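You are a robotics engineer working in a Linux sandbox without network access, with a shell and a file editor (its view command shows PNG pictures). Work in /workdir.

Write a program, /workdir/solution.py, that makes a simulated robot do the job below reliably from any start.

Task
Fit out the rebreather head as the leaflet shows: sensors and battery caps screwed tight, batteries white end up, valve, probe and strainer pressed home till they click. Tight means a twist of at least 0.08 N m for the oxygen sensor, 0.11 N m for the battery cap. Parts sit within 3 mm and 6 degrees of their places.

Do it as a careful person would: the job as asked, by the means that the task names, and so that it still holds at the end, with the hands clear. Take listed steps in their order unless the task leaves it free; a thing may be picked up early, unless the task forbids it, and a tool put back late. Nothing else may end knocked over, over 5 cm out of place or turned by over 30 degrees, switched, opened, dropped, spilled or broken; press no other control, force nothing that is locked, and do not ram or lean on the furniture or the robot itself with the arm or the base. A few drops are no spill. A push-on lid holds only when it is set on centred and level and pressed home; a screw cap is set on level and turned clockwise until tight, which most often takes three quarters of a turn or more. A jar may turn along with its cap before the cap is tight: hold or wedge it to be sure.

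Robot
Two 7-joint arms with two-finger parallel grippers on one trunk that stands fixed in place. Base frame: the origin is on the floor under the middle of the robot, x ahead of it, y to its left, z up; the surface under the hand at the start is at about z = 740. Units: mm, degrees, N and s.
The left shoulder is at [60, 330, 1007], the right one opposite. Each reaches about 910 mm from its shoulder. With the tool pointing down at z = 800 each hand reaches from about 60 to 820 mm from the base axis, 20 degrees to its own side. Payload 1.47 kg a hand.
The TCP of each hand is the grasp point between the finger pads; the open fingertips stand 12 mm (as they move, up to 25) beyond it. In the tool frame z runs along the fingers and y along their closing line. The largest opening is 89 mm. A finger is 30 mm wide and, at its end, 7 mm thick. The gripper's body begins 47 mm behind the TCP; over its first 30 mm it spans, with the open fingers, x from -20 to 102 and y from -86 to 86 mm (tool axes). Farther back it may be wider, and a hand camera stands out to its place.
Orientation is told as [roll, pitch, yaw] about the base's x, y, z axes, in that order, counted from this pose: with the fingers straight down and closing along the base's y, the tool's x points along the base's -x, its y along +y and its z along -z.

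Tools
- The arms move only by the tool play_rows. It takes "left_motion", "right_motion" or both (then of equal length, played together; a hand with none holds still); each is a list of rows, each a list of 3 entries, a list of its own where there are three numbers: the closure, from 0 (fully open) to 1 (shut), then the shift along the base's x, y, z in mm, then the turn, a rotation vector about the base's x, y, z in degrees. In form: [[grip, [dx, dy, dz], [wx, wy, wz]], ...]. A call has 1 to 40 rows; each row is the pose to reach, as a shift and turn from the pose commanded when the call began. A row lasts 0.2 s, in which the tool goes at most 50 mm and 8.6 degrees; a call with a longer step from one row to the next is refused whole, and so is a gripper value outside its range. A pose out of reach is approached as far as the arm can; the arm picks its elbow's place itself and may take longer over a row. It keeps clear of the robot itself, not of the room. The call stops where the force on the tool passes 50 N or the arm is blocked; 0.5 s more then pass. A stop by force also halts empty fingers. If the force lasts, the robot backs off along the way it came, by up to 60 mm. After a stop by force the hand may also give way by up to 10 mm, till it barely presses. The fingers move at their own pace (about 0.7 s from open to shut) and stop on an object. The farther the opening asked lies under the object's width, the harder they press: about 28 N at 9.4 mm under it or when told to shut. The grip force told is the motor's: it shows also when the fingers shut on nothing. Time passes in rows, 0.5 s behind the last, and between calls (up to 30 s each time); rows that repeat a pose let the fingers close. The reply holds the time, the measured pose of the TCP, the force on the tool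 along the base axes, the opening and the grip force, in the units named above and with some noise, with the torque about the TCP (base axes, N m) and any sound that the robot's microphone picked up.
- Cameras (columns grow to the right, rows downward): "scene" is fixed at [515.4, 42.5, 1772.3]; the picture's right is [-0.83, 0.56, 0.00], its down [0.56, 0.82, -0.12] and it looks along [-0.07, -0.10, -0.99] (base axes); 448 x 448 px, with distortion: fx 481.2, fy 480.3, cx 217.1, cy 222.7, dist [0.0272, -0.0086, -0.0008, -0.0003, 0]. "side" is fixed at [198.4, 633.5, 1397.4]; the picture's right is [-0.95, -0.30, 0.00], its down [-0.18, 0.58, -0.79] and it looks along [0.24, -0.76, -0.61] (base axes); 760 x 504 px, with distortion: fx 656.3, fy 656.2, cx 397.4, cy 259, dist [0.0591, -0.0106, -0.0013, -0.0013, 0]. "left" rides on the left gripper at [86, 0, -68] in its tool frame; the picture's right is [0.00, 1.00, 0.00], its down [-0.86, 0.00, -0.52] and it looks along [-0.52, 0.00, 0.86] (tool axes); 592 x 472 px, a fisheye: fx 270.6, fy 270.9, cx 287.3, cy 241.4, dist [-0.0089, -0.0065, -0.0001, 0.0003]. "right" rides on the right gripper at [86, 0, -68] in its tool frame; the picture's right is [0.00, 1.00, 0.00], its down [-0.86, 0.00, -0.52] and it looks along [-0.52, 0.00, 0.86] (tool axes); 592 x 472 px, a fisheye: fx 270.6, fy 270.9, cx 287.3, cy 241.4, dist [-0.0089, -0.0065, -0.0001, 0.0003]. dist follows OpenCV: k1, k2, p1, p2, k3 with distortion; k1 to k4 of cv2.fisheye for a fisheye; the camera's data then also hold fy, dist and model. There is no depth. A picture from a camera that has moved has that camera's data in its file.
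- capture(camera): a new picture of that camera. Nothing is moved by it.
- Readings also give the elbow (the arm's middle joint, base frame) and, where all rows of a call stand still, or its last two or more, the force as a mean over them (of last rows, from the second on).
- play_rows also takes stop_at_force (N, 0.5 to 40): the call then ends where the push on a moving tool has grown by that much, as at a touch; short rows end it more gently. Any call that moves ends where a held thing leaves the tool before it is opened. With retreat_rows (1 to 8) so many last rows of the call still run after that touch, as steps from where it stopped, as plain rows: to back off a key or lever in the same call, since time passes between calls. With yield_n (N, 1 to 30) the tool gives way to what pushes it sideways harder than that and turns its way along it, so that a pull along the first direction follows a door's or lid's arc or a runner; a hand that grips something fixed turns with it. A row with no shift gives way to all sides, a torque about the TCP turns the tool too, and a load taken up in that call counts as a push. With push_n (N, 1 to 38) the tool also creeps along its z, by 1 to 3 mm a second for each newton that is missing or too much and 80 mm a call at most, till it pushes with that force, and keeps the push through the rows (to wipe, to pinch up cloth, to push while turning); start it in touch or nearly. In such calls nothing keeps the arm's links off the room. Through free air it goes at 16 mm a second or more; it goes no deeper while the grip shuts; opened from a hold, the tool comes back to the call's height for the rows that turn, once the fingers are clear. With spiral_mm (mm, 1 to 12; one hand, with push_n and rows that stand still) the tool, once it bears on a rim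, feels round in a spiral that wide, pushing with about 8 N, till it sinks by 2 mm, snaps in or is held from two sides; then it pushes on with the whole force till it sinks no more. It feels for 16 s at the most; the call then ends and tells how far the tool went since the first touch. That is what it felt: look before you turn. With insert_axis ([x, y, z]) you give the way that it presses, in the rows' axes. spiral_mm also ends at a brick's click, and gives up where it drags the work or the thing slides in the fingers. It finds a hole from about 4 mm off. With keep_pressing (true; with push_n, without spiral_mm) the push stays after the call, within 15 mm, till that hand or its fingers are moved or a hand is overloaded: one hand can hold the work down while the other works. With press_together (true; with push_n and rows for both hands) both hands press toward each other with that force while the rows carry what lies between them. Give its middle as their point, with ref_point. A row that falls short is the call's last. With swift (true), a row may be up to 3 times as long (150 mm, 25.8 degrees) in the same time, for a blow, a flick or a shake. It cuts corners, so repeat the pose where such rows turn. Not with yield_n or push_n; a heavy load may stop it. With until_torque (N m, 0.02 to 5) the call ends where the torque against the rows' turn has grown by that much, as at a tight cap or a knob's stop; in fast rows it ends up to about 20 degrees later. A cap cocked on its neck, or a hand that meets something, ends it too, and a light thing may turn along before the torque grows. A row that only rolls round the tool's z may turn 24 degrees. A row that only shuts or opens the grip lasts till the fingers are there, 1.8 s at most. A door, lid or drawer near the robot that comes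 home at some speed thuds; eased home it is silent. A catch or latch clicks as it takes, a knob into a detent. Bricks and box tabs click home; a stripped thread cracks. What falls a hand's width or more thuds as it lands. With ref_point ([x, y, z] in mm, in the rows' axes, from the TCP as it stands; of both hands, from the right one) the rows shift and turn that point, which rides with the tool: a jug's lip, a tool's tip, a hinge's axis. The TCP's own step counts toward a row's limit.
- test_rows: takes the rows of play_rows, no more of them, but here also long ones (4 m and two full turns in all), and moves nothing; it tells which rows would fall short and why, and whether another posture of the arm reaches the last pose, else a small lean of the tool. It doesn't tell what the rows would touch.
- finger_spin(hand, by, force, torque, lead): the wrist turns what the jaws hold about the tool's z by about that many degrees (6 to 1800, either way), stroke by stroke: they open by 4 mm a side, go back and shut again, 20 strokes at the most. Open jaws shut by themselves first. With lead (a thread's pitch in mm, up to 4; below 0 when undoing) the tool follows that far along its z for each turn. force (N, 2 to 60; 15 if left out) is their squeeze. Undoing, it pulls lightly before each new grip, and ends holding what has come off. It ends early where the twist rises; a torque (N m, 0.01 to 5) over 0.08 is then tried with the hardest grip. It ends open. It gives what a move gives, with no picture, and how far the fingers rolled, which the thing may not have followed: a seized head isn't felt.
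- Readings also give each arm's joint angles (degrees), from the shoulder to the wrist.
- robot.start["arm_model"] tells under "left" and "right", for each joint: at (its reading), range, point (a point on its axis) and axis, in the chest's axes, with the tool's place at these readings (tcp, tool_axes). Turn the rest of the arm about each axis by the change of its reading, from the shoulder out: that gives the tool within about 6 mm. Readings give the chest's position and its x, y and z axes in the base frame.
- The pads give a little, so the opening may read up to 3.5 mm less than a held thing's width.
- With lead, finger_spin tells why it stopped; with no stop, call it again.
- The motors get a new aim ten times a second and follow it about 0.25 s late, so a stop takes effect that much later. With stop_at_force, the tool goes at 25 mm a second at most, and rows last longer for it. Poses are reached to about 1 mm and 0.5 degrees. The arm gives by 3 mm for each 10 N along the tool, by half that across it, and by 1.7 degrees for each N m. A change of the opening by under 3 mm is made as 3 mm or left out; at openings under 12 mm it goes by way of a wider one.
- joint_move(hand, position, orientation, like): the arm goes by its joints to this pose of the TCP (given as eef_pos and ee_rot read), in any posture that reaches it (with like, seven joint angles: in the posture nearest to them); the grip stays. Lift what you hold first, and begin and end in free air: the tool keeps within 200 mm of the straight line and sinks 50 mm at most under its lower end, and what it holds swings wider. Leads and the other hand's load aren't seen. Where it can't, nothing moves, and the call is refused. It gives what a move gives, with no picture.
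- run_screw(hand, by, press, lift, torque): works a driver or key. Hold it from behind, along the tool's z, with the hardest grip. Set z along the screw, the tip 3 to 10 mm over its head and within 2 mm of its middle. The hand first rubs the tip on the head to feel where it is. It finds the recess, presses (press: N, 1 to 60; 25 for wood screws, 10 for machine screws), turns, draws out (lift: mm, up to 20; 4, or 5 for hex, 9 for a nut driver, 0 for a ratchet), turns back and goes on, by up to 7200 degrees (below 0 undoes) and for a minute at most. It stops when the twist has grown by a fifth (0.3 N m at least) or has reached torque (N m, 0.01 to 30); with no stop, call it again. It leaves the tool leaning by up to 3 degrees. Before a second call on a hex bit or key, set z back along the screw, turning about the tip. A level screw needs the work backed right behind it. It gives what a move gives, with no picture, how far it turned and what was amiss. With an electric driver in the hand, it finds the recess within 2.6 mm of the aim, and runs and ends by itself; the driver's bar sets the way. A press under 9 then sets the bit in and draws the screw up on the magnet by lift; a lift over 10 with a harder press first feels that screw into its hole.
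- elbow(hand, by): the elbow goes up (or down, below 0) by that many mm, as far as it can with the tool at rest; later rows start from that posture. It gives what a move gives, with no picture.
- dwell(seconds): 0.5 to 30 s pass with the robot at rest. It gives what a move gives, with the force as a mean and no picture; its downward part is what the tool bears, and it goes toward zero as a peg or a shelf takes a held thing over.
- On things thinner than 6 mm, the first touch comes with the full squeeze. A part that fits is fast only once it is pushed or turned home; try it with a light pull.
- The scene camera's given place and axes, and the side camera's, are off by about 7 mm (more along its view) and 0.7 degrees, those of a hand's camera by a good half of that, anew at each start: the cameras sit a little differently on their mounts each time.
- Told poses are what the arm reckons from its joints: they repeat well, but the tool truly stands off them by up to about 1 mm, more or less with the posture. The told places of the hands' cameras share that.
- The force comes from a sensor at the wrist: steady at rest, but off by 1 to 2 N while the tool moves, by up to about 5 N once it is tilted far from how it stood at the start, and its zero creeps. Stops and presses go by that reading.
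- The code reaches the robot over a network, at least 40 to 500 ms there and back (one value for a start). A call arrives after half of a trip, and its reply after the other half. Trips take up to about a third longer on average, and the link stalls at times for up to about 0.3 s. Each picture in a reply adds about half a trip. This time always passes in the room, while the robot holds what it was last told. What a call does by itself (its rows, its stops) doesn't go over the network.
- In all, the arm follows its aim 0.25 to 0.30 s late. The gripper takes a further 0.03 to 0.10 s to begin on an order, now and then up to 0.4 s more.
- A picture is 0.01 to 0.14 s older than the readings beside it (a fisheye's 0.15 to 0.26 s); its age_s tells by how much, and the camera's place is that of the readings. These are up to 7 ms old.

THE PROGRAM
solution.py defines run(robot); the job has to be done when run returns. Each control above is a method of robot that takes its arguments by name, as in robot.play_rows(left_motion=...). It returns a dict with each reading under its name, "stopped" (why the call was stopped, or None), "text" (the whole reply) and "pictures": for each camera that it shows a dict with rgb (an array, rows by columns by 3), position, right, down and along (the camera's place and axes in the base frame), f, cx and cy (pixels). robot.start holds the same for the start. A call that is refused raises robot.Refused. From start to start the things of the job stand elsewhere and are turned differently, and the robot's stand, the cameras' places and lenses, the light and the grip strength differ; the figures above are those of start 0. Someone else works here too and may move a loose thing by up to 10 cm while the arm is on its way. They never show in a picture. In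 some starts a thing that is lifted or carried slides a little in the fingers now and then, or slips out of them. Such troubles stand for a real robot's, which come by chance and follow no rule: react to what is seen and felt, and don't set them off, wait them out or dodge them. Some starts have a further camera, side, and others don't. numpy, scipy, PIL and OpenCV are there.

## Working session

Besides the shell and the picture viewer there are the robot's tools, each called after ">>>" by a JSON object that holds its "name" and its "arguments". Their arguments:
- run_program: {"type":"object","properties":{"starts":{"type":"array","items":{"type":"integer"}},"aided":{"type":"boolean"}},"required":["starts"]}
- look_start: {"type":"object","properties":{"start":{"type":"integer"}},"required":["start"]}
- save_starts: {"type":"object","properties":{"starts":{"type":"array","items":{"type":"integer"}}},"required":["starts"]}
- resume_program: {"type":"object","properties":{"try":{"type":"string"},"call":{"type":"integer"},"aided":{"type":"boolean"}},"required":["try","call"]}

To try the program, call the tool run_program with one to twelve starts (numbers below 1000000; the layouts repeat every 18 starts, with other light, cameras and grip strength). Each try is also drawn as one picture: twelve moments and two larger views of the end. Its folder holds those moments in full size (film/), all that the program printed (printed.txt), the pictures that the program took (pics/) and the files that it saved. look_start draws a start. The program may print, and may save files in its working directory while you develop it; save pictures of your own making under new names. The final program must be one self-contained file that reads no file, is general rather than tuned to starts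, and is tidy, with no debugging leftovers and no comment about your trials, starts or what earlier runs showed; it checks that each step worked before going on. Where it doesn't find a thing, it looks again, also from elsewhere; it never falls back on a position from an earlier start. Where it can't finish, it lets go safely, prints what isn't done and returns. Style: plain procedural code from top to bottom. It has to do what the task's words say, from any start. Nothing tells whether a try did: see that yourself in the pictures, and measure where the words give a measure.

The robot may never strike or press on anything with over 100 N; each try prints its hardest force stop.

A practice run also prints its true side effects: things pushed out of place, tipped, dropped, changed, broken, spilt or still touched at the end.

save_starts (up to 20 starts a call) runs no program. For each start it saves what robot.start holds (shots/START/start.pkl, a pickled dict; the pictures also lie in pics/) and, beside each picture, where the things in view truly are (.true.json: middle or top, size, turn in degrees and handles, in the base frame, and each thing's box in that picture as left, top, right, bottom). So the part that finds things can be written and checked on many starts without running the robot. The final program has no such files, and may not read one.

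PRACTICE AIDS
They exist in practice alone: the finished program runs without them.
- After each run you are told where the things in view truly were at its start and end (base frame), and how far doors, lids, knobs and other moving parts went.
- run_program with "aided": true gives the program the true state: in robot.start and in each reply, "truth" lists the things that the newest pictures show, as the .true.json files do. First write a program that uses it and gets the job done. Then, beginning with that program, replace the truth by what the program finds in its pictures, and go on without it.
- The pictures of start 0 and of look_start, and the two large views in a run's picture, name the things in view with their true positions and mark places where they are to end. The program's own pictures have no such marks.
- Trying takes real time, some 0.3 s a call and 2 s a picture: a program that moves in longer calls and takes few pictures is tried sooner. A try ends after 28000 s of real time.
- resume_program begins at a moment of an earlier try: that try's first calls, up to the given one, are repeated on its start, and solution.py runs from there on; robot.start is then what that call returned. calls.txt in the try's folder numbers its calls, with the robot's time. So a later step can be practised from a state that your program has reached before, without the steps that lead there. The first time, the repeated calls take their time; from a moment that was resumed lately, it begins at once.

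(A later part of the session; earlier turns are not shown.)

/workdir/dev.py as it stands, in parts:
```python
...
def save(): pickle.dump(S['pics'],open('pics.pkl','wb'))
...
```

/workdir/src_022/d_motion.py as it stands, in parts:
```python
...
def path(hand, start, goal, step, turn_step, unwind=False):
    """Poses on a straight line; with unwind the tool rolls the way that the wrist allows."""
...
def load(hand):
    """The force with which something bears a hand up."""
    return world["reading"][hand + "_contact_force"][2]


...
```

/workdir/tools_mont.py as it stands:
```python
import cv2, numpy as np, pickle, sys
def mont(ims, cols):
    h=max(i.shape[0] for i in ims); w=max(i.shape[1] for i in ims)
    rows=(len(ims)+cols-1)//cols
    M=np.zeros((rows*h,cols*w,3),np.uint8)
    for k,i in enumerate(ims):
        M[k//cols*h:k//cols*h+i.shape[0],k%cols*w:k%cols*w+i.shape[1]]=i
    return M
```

View /workdir/v/a.png

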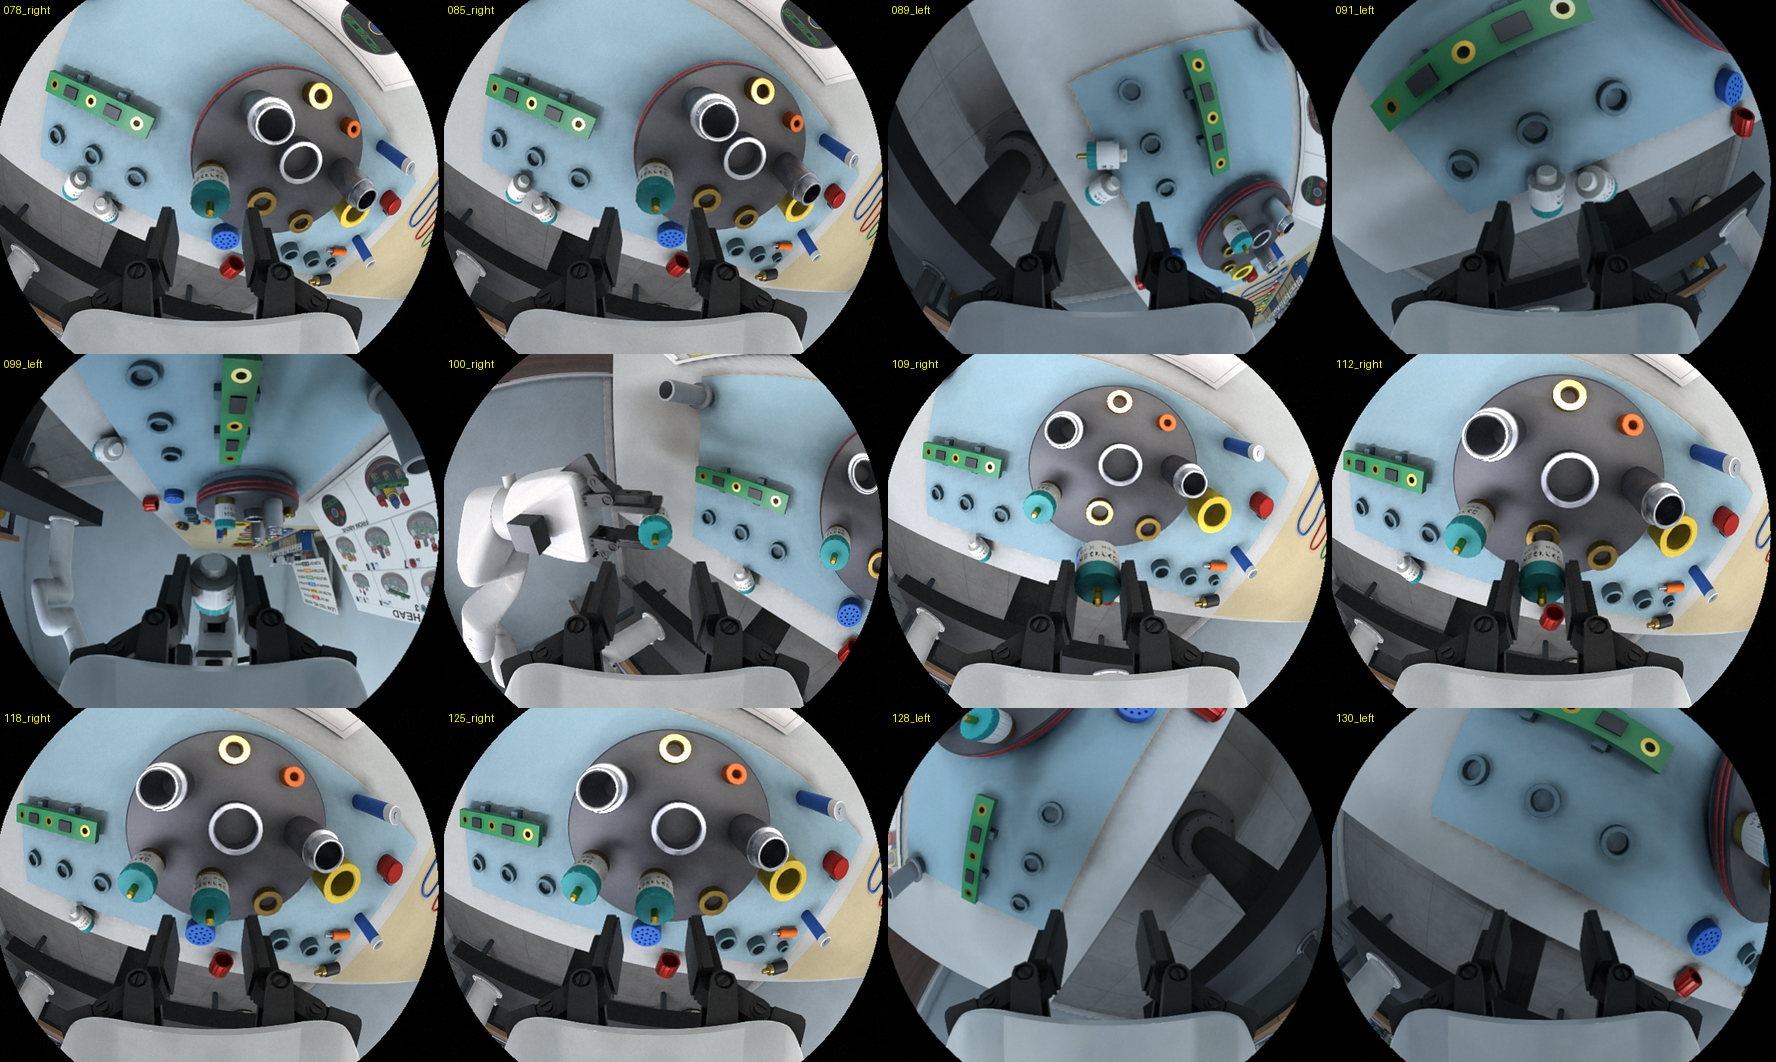

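```bash
cd /workdir && cat u49.py; cat tools_cam.py; cat runs/023_start3005/pics/118_right.json; ls runs/023_start3005/pics | grep -v png | head; ls runs
```

```text
exec(open('/workdir/off.py').read())
# true movements of loose parts between consecutive pictures
for d in sorted(glob.glob(sys.argv[1])):
    V=raw(os.path.basename(d)); last={}; print(d)
    known=[]
    for i,v in enumerate(V):
        held=[h['kind'] for h in v['world']['held'].values()]
        for t in v['truth']:
            k=NAMES.get(t['name'],t['name']); c=np.array(t['centre'])
            if k in held: continue
            if not any(k==kk and length(c-cc)<2.5 for kk,cc in known):
                if i>16 and c[2]<812 : 
                    same=[cc for kk,cc in known if kk==k]
                    near=min(same,key=lambda cc:length(cc-c)) if same else c
                    print('   #%d t%.0f %s %s tilt %d  from %s (%.0f) %s'%(i,v['time'],k,c,t.get('tilt',0),near,length(near-c),v['stack'][-1]))
                known.append((k,c))
import cv2, numpy as np, json, pickle
def project(p,X):
    X=np.asarray(X,float)
    d=X-p['position']
    x=d@p['right']; y=d@p['down']; z=d@p['along']
    k=p['dist']
    if p['model']=='fisheye':
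        r=np.hypot(x,y)+1e-9; t=np.arctan2(r,z); t2=t*t
        td=t*(1+t2*(k[0]+t2*(k[1]+t2*(k[2]+t2*k[3]))))
        u=x/r*td; v=y/r*td
    else:
        x=x/z;y=y/z;r2=x*x+y*y; q=1+r2*(k[0]+r2*(k[1]+r2*k[4]))
        u=x*q+2*k[2]*x*y+k[3]*(r2+2*x*x); v=y*q+k[2]*(r2+2*y*y)+2*k[3]*x*y
    return np.stack([p['f']*u+p['cx'],p['fy']*v+p['cy']],-1)
def warp(p,o,ex,ey,w,h):
    g=np.array(o)+np.arange(w)[None,:,None]*np.array(ex)+np.arange(h)[:,None,None]*np.array(ey)
    uv=project(p,g).astype(np.float32)
    return cv2.remap(p['rgb'],uv[...,0],uv[...,1],cv2.INTER_CUBIC)
def load(png):
    p=json.load(open(png[:-4]+'.json'))
    p={k:(np.array(v) if isinstance(v,list) else v) for k,v in p.items()}
    p['rgb']=cv2.imread(png)[:,:,::-1].copy()
    return p
def gridview(p,o,ex,ey,xr,yr,s,step=10):
    """plane through o spanned by unit ex, ey; ranges in mm; s px per mm"""
    ex=np.array(ex,float);ey=np.array(ey,float)
    w=int((xr[1]-xr[0])*s);h=int((yr[1]-yr[0])*s)
    im=warp(p,np.array(o)+ex*xr[0]+ey*yr[0],ex/s,ey/s,w,h)[:,:,::-1].copy()
    im=(255*(im/255.)**0.75).astype(np.uint8)
    ov=im.copy()
    for x in range(int(np.ceil(xr[0]/step))*step,int(xr[1]),step):
        cv2.line(ov,(int((x-xr[0])*s),0),(int((x-xr[0])*s),h),(0,255,255) if x else (0,0,255),1)
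        if x%(2*step)==0: cv2.putText(im,str(x),(int((x-xr[0])*s)+2,10),0,.35,(0,0,255),1);cv2.putText(ov,str(x),(int((x-xr[0])*s)+2,10),0,.35,(0,0,255),1)
    for y in range(int(np.ceil(yr[0]/step))*step,int(yr[1]),step):
        cv2.line(ov,(0,int((y-yr[0])*s)),(w,int((y-yr[0])*s)),(0,255,255) if y else (0,0,255),1)
        if y%(2*step)==0: cv2.putText(im,str(y),(0,int((y-yr[0])*s)-2),0,.35,(0,0,255),1);cv2.putText(ov,str(y),(0,int((y-yr[0])*s)-2),0,.35,(0,0,255),1)
    return cv2.addWeighted(im,.7,ov,.3,0)
def corrected(p,c):
    from scipy.spatial.transform import Rotation
    A=np.array([p['right'],p['down'],p['along']]).T
    q=dict(p); B=A@Rotation.from_rotvec(c[3:6],degrees=True).as_matrix(); q['position']=p['position']+A@c[:3]; q['right'],q['down'],q['along']=B.T
    return q
{"position": [719.1, -51.2, 948.6], "right": [0.3378, -0.9413, -0.0023], "down": [-0.8044, -0.2899, 0.5186], "along": [-0.4887, -0.1734, -0.8551], "f": 270.6, "cx": 287.3, "cy": 241.4, "fy": 270.9, "dist": [-0.0089, -0.0065, -0.0001, 0.0003], "model": "fisheye", "age_s": 0.164}000_left.json
000_right.json
000_scene.json
000_side.json
002_left.json
003_right.json
007_left.json
010_left.json
012_left.json
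015_left.json
002_start9
003_start0
004_start0
004_start1
005_start0
005_start11
005_start13
005_start16
005_start17
005_start2
005_start3
005_start5
005_start9
006_start0
006_start18
006_start36
006_start54
007_start108
007_start126
007_start7
007_start72
007_start90
008_start0
008_start5
009_start0
009_start1
009_start2
009_start3
009_start4
009_start5
009_start6
009_start7
009_start8
010_start10
010_start11
010_start12
010_start13
010_start14
010_start15
010_start16
010_start17
010_start9
011_start0
011_start1
011_start10
011_start14
011_start17
011_start3
011_start5
011_start7
011_start9
012_start0
013_start0
014_start20
014_start21
014_start22
014_start23
014_start24
014_start26
014_start28
014_start29
014_start30
014_start31
014_start33
014_start34
015_start21
016_start21
016_start22
016_start23
016_start24
016_start26
016_start28
016_start30
016_start33
016_start34
017_start144
017_start19
017_start25
017_start27
017_start32
017_start35
017_start37
017_start39
017_start43
017_start45
017_start50
017_start53
018_start56
018_start57
018_start58
018_start59
018_start60
018_start62
018_start63
018_start64
018_start65
018_start67
018_start70
018_start71
019_start54
019_start56
019_start59
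019_start60
019_start62
019_start64
019_start65
019_start67
020_start145
020_start146
020_start147
020_start149
020_start153
020_start154
020_start155
020_start158
020_start159
020_start160
020_start161
020_start179
021_start0
022_start1000
022_start1001
022_start1002
022_start1003
022_start1004
022_start1005
022_start1006
022_start1007
022_start1008
022_start1009
022_start1010
022_start1011
023_start1012
023_start1013
023_start1014
023_start1015
023_start1016
023_start1017
023_start2000
023_start3005
023_start4010
023_start5015
023_start6020
023_start7025
```

View /workdir/runs/023_start1016/film.png

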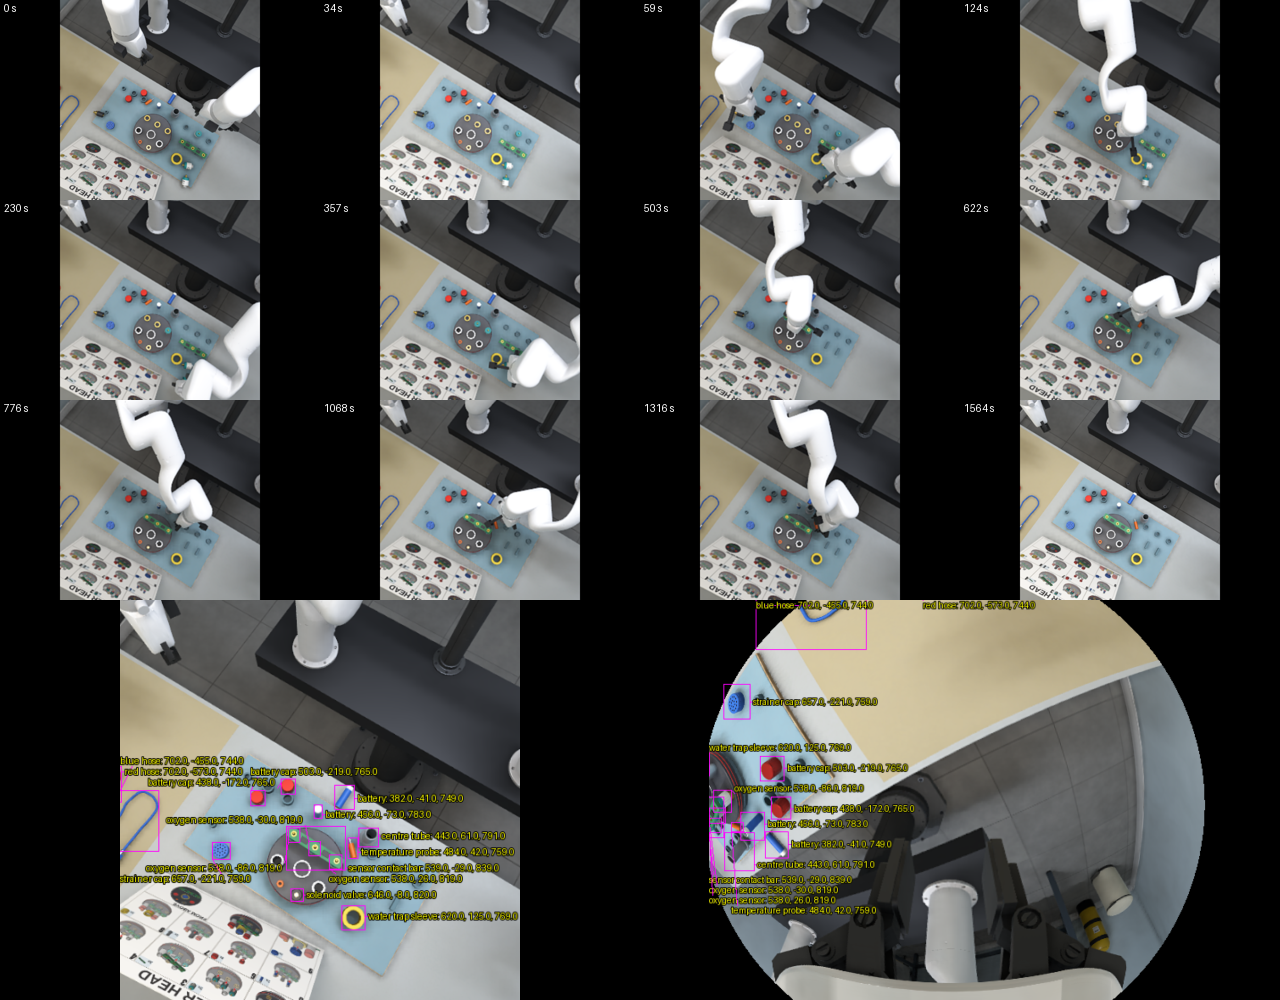

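```bash
cd /workdir && python3 - <<'P'
import glob,json,os
d='runs/023_start1016/'
calls=[l.split() for l in open(d+'calls.txt')]
caps=[c for c in calls if c[-1]=='capture']
fs=sorted([os.path.basename(f)[:-4] for f in glob.glob(d+'pics/*.png') if not os.path.basename(f).startswith('000')],key=lambda s:int(s.split('_')[0]))
print(len(caps),len(fs))
for c,f in zip(caps,fs):
    if 560<float(c[1])<1000:
        print(c[0],c[1],f,json.load(open(d+'pics/'+f+'.json'))['position'],end=' | ')
P
cat runs/023_start1016/printed.txt
```

```text
155 155
190 576.9 218_left [720.7, -49.6, 954.7] | 192 582.2 220_left [538.4, -157.3, 957.3] | 194 586.0 222_left [427.5, -200.6, 889.1] | 204 610.5 233_left [503.1, 76.9, 953.8] | 206 614.1 235_left [508.3, -46.2, 950.4] | 217 641.7 247_right [551.4, 61.2, 956.2] | 219 645.4 249_right [463.9, 147.4, 889.9] | 229 668.7 260_right [531.9, 40.7, 954.8] | 231 672.4 262_right [443.9, 148.8, 874.6] | 241 696.8 273_right [545.3, 103.0, 954.7] | 243 700.7 275_right [399.1, 127.4, 856.9] | 255 729.3 287_left [530.4, 102.0, 1060.2] | 256 729.5 288_right [530.8, -159.2, 1060.2] | 258 732.1 290_left [691.1, 142.1, 1060.0] | 259 732.3 291_right [690.3, -200.3, 1060.7] | 261 735.0 294_left [600.5, 312.5, 1060.5] | 262 735.3 295_right [600.1, -369.5, 1060.4] | 265 753.8 298_right [444.1, 128.6, 944.5] | 267 758.3 300_right [297.3, 39.1, 835.1] | 269 765.8 302_right [531.6, 41.9, 956.8] | 271 769.6 304_right [445.2, 150.1, 875.2] | 281 794.9 315_right [503.3, -82.7, 954.0] | 283 798.4 317_right [506.8, 39.9, 951.0] | 295 826.9 330_left [530.5, 102.6, 1059.0] | 296 827.2 331_right [529.7, -159.3, 1059.8] | 298 829.7 333_left [690.8, 142.8, 1059.4] | 299 829.9 334_right [690.5, -199.3, 1059.7] | 301 832.7 336_left [600.3, 312.8, 1059.5] | 302 832.9 337_right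 [600.0, -369.2, 1059.7] | 305 849.7 340_left [495.1, 132.0, 944.1] | 307 853.6 342_left [511.7, 11.6, 951.5] | 318 880.9 354_right [546.2, 102.6, 944.1] | 320 885.2 356_right [399.9, 125.1, 856.4] | 330 909.6 367_right [531.2, 40.6, 953.4] | 332 913.3 369_right [444.8, 148.8, 874.6] | 343 941.6 380_left [544.3, -19.1, 955.9] | 345 945.3 382_left [398.1, -42.7, 875.7] | 348 957.0 385_right [545.2, 103.1, 953.2] | 350 961.0 388_right [402.6, 130.2, 857.4] | 362 989.9 400_left [530.4, 102.7, 1059.6] | 363 990.1 401_right [530.3, -158.9, 1059.2] | 365 992.6 403_left [690.0, 142.3, 1058.9] | 366 992.9 404_right [690.3, -199.3, 1058.9] | 368 995.6 406_left [600.0, 312.8, 1059.5] | 369 995.9 407_right [599.7, -368.9, 1059.5] | probe (no probe can be taken)
probe (the probe is out of reach)
probe (no probe can be taken)
probe (the probe is out of reach)
probe (no probe can be taken)
probe (the probe is out of reach)
probe (the probe slipped out of the right hand)
probe (the probe is out of reach)
Not done: probe, left battery, right battery, left cap, right cap, tube, sleeve, strainer
```

```bash
cd /workdir && cat > mont.py <<'P'
import sys
from PIL import Image, ImageDraw
import glob
def mont(run,nums,out='v/a.png',cols=4,W=444,H=354):
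    d='runs/%s/pics/'%run
    fs=[glob.glob(d+'%03d_*.png'%int(n))[0] for n in nums]
    im=Image.new('RGB',(W*cols,H*((len(fs)+cols-1)//cols)))
    for i,f in enumerate(fs):
        a=Image.open(f).convert('RGB').resize((W,H),Image.LANCZOS); ImageDraw.Draw(a).text((4,4),f.split('/')[-1],fill=(255,255,0))
        im.paste(a,(i%cols*W,i//cols*H))
    im.save(out)
if __name__=='__main__': mont(sys.argv[1],sys.argv[2:])
P
python3 mont.py 023_start1016 218 220 222 233 235 247 249 260 262 273 275 287
```

```text
(no output)
```

View /workdir/v/a.png

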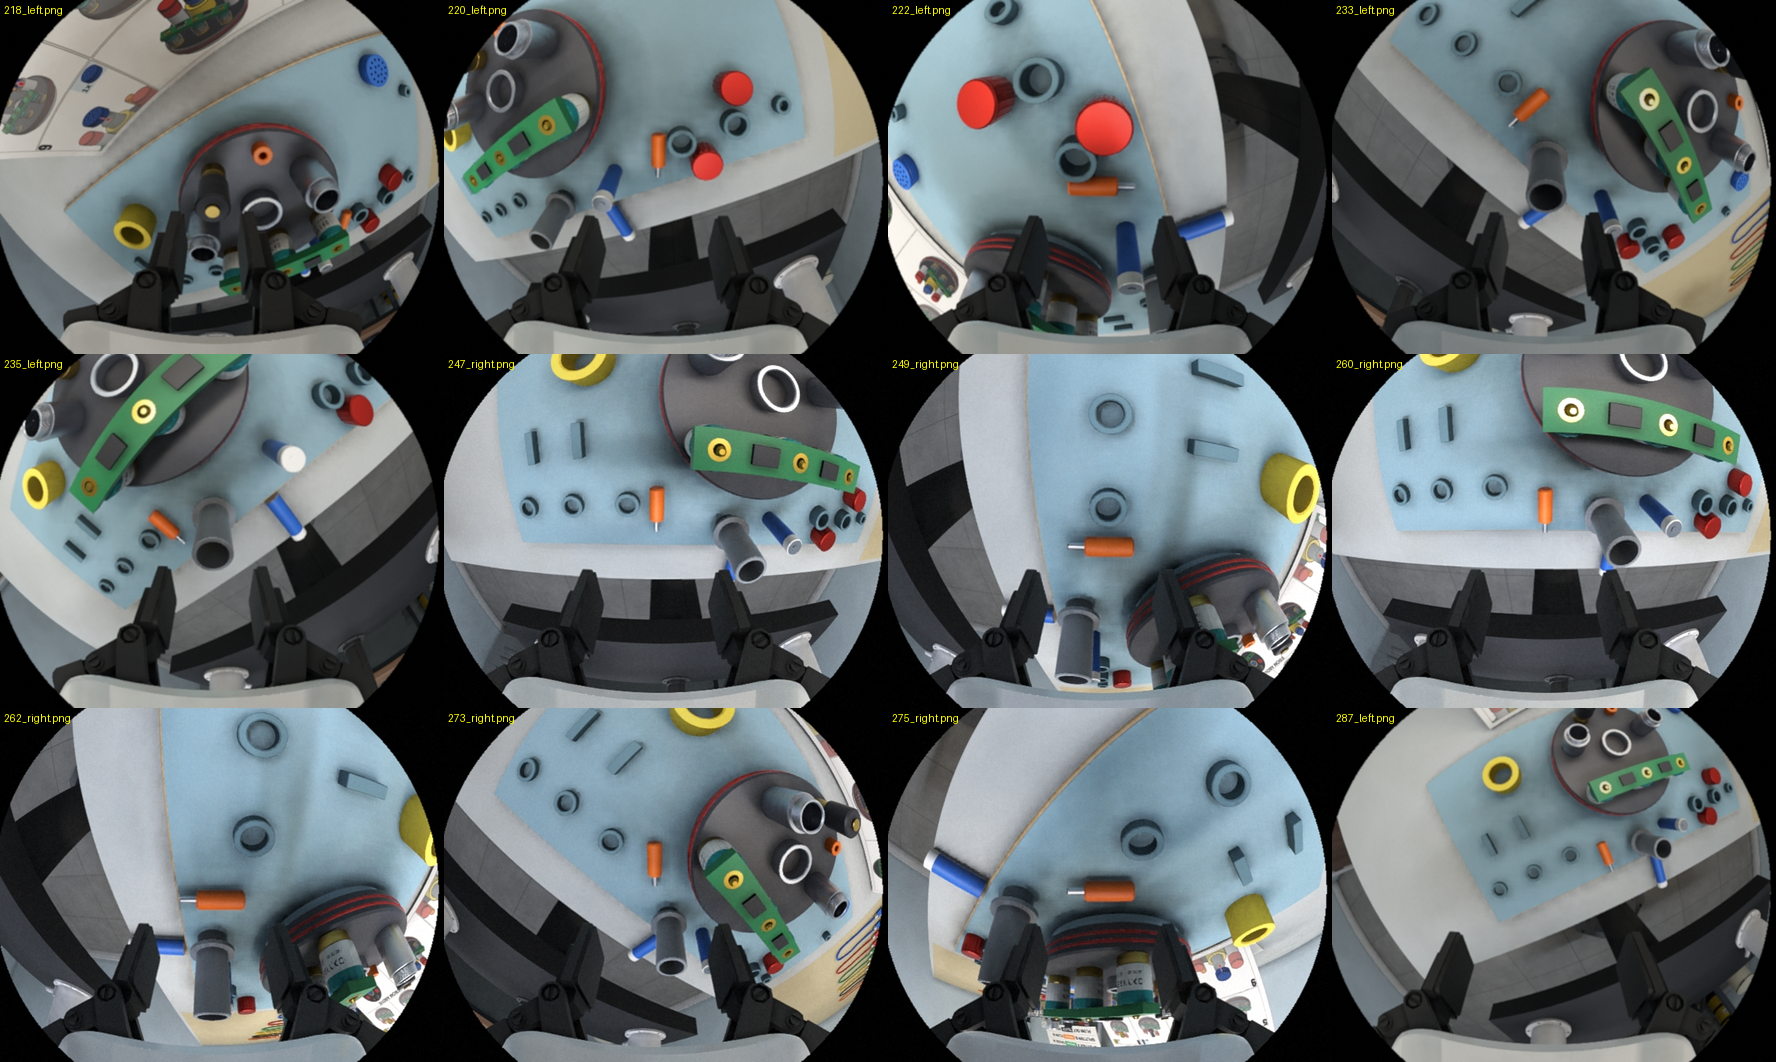

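```bash
cd /workdir && cat off.py | head -60; ls runs/020_start161; timeout 500 python3 u49.py 'runs/020_start1[67]*' 2>&1 | head -80
```

```text
import glob,pickle,sys,time,os
sys.path.insert(0,'/workdir')
from tools_mont import mont
for f in sorted(glob.glob('/workdir/src/*.py')): exec(compile(open(f).read(),f,'exec'))
np.set_printoptions(suppress=True,precision=1,linewidth=180)
NAMES={'oxygen sensor':'sensor','battery':'battery','battery cap':'cap','centre tube':'tube','solenoid valve':'valve','temperature probe':'probe','strainer cap':'strainer','water trap sleeve':'sleeve','sensor contact bar':'bar'}
def raw(d):
    out=[]
    with open(f'/workdir/runs/{d}/views.pkl','rb') as f:
        while True:
            try: out.append(pickle.load(f))
            except EOFError: return out
def ready(v):
    v['rgb']=cv2.imdecode(v['png'],1); v['maps']={}; v['image']=cv2.GaussianBlur(v['rgb'].astype(np.float32),(0,0),.6); return posed(v)
def restore(v):
    world.clear(); world.update(pickle.loads(pickle.dumps(v['world'])))
    r={}
    for h in HANDS:
        p,R=v['tools'][h]; r[h+'_eef_pos']=p; r[h+'_ee_rot']=Rotation.from_matrix(R@TOOL_DOWN).as_euler('xyz',degrees=True); r[h+'_gripper_width']=v['widths'][h]
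    world['reading']=r
def load(s):
    V=raw(f'{9 if s<9 else 10:03d}_start{s}'); restore(V[-1]); T={}
    for v in V:
        for t in v['truth']:
            if t['name'] in NAMES: T[t['name'],tuple(t['centre'])]=t
    return [ready(v) for v in V],list(T.values())
def draw(view,part,im,col=(0,255,255),s=1,o0=(0,0)):
    for u in project(view,outline(part,view['eye'])[0])-o0: cv2.circle(im,(int((u[0]+.5)*s),int((u[1]+.5)*s)),0 if s<4 else 1,col,-1)
def crop(view,part,size=200,mm=50,label='',mark=True):
    c=middle(part); u=np.round(project(view,c)); h=int(270*mm/np.linalg.norm(view['eye']-c))
    im=cv2.getRectSubPix(view['rgb'],(2*h+1,2*h+1),tuple(map(float,u)))
    im=cv2.resize(im,(size,size),interpolation=cv2.INTER_CUBIC)[:,:,::-1].copy()
    if mark: draw(view,part,im,s=size/(2*h+1),o0=u-h)
    cv2.putText(im,label,(2,12),0,.4,(0,0,255)); return im
def from_truth(t,V):
    kind=NAMES[t['name']]; c=np.array(t['centre'])
    if kind=='bar': return dict(kind=kind,position=c-8*UP,axes=turn((t['yaw']+90)*UP))
    if t['tilt']<3: dirs=[UP]
    else: dirs=[heading(a)*np.sin(np.radians(t['tilt']))+UP*np.cos(np.radians(t['tilt'])) for a in ([t['yaw']+90,t['yaw']-90] if t['tilt']>45 else range(0,360,10))]
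    A=frame(np.array(dirs),[.6,.7,.4]); P=c-A[...,2]*height(kind)/2
    vs=best_views(V,c,solids([]),4)
    ps=[fit(dict(kind=kind,position=P[i],axes=A[i]),vs,[],(2,),(.5,)*6) for i in range(len(A))]
    i=int(np.argmax([merit(p) for p in ps])); return dict(kind=kind,position=P[i],axes=A[i])
calls.txt
film
film.png
log.txt
pics
printed.txt
solution.py
views.pkl
runs/020_start160
   #26 t253 sensor [641. 151. 766.] tilt 90  from [679.  74. 766.] (86) inspect
   #56 t633 valve [445. -30. 764.] tilt 90  from [ 494. -348.  764.] (322) inspect
   #80 t893 blue hose plug [ 808. -537.  747.] tilt 90  from [ 808. -473.  747.] (64) inspect
runs/020_start161
   #18 t114 sensor [673. 108. 766.] tilt 90  from [750.  93. 766.] (78) inspect
   #32 t306 sensor [496.  73. 759.] tilt 111  from [499.  64. 759.] (9) fill
   #51 t524 sensor [674. 102. 766.] tilt 90  from [673. 108. 766.] (6) survey
   #59 t590 sensor [542. -11. 765.] tilt 90  from [499.  64. 759.] (87) inspect
   #89 t923 probe [545. -30. 758.] tilt 90  from [ 599. -298.  758.] (273) inspect
runs/020_start179
   #24 t235 sensor [496.  73. 759.] tilt 111  from [499.  64. 759.] (9) fill
   #32 t394 sensor [458. 157. 754.] tilt 91  from [517. 118. 765.] (72) fill
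   #71 t800 probe [545.  -9. 758.] tilt 90  from [ 599. -298.  758.] (294) inspect
   #110 t1313 sleeve [ 645. -260.  769.] tilt 0  from [ 681. -214.  769.] (58) survey
```

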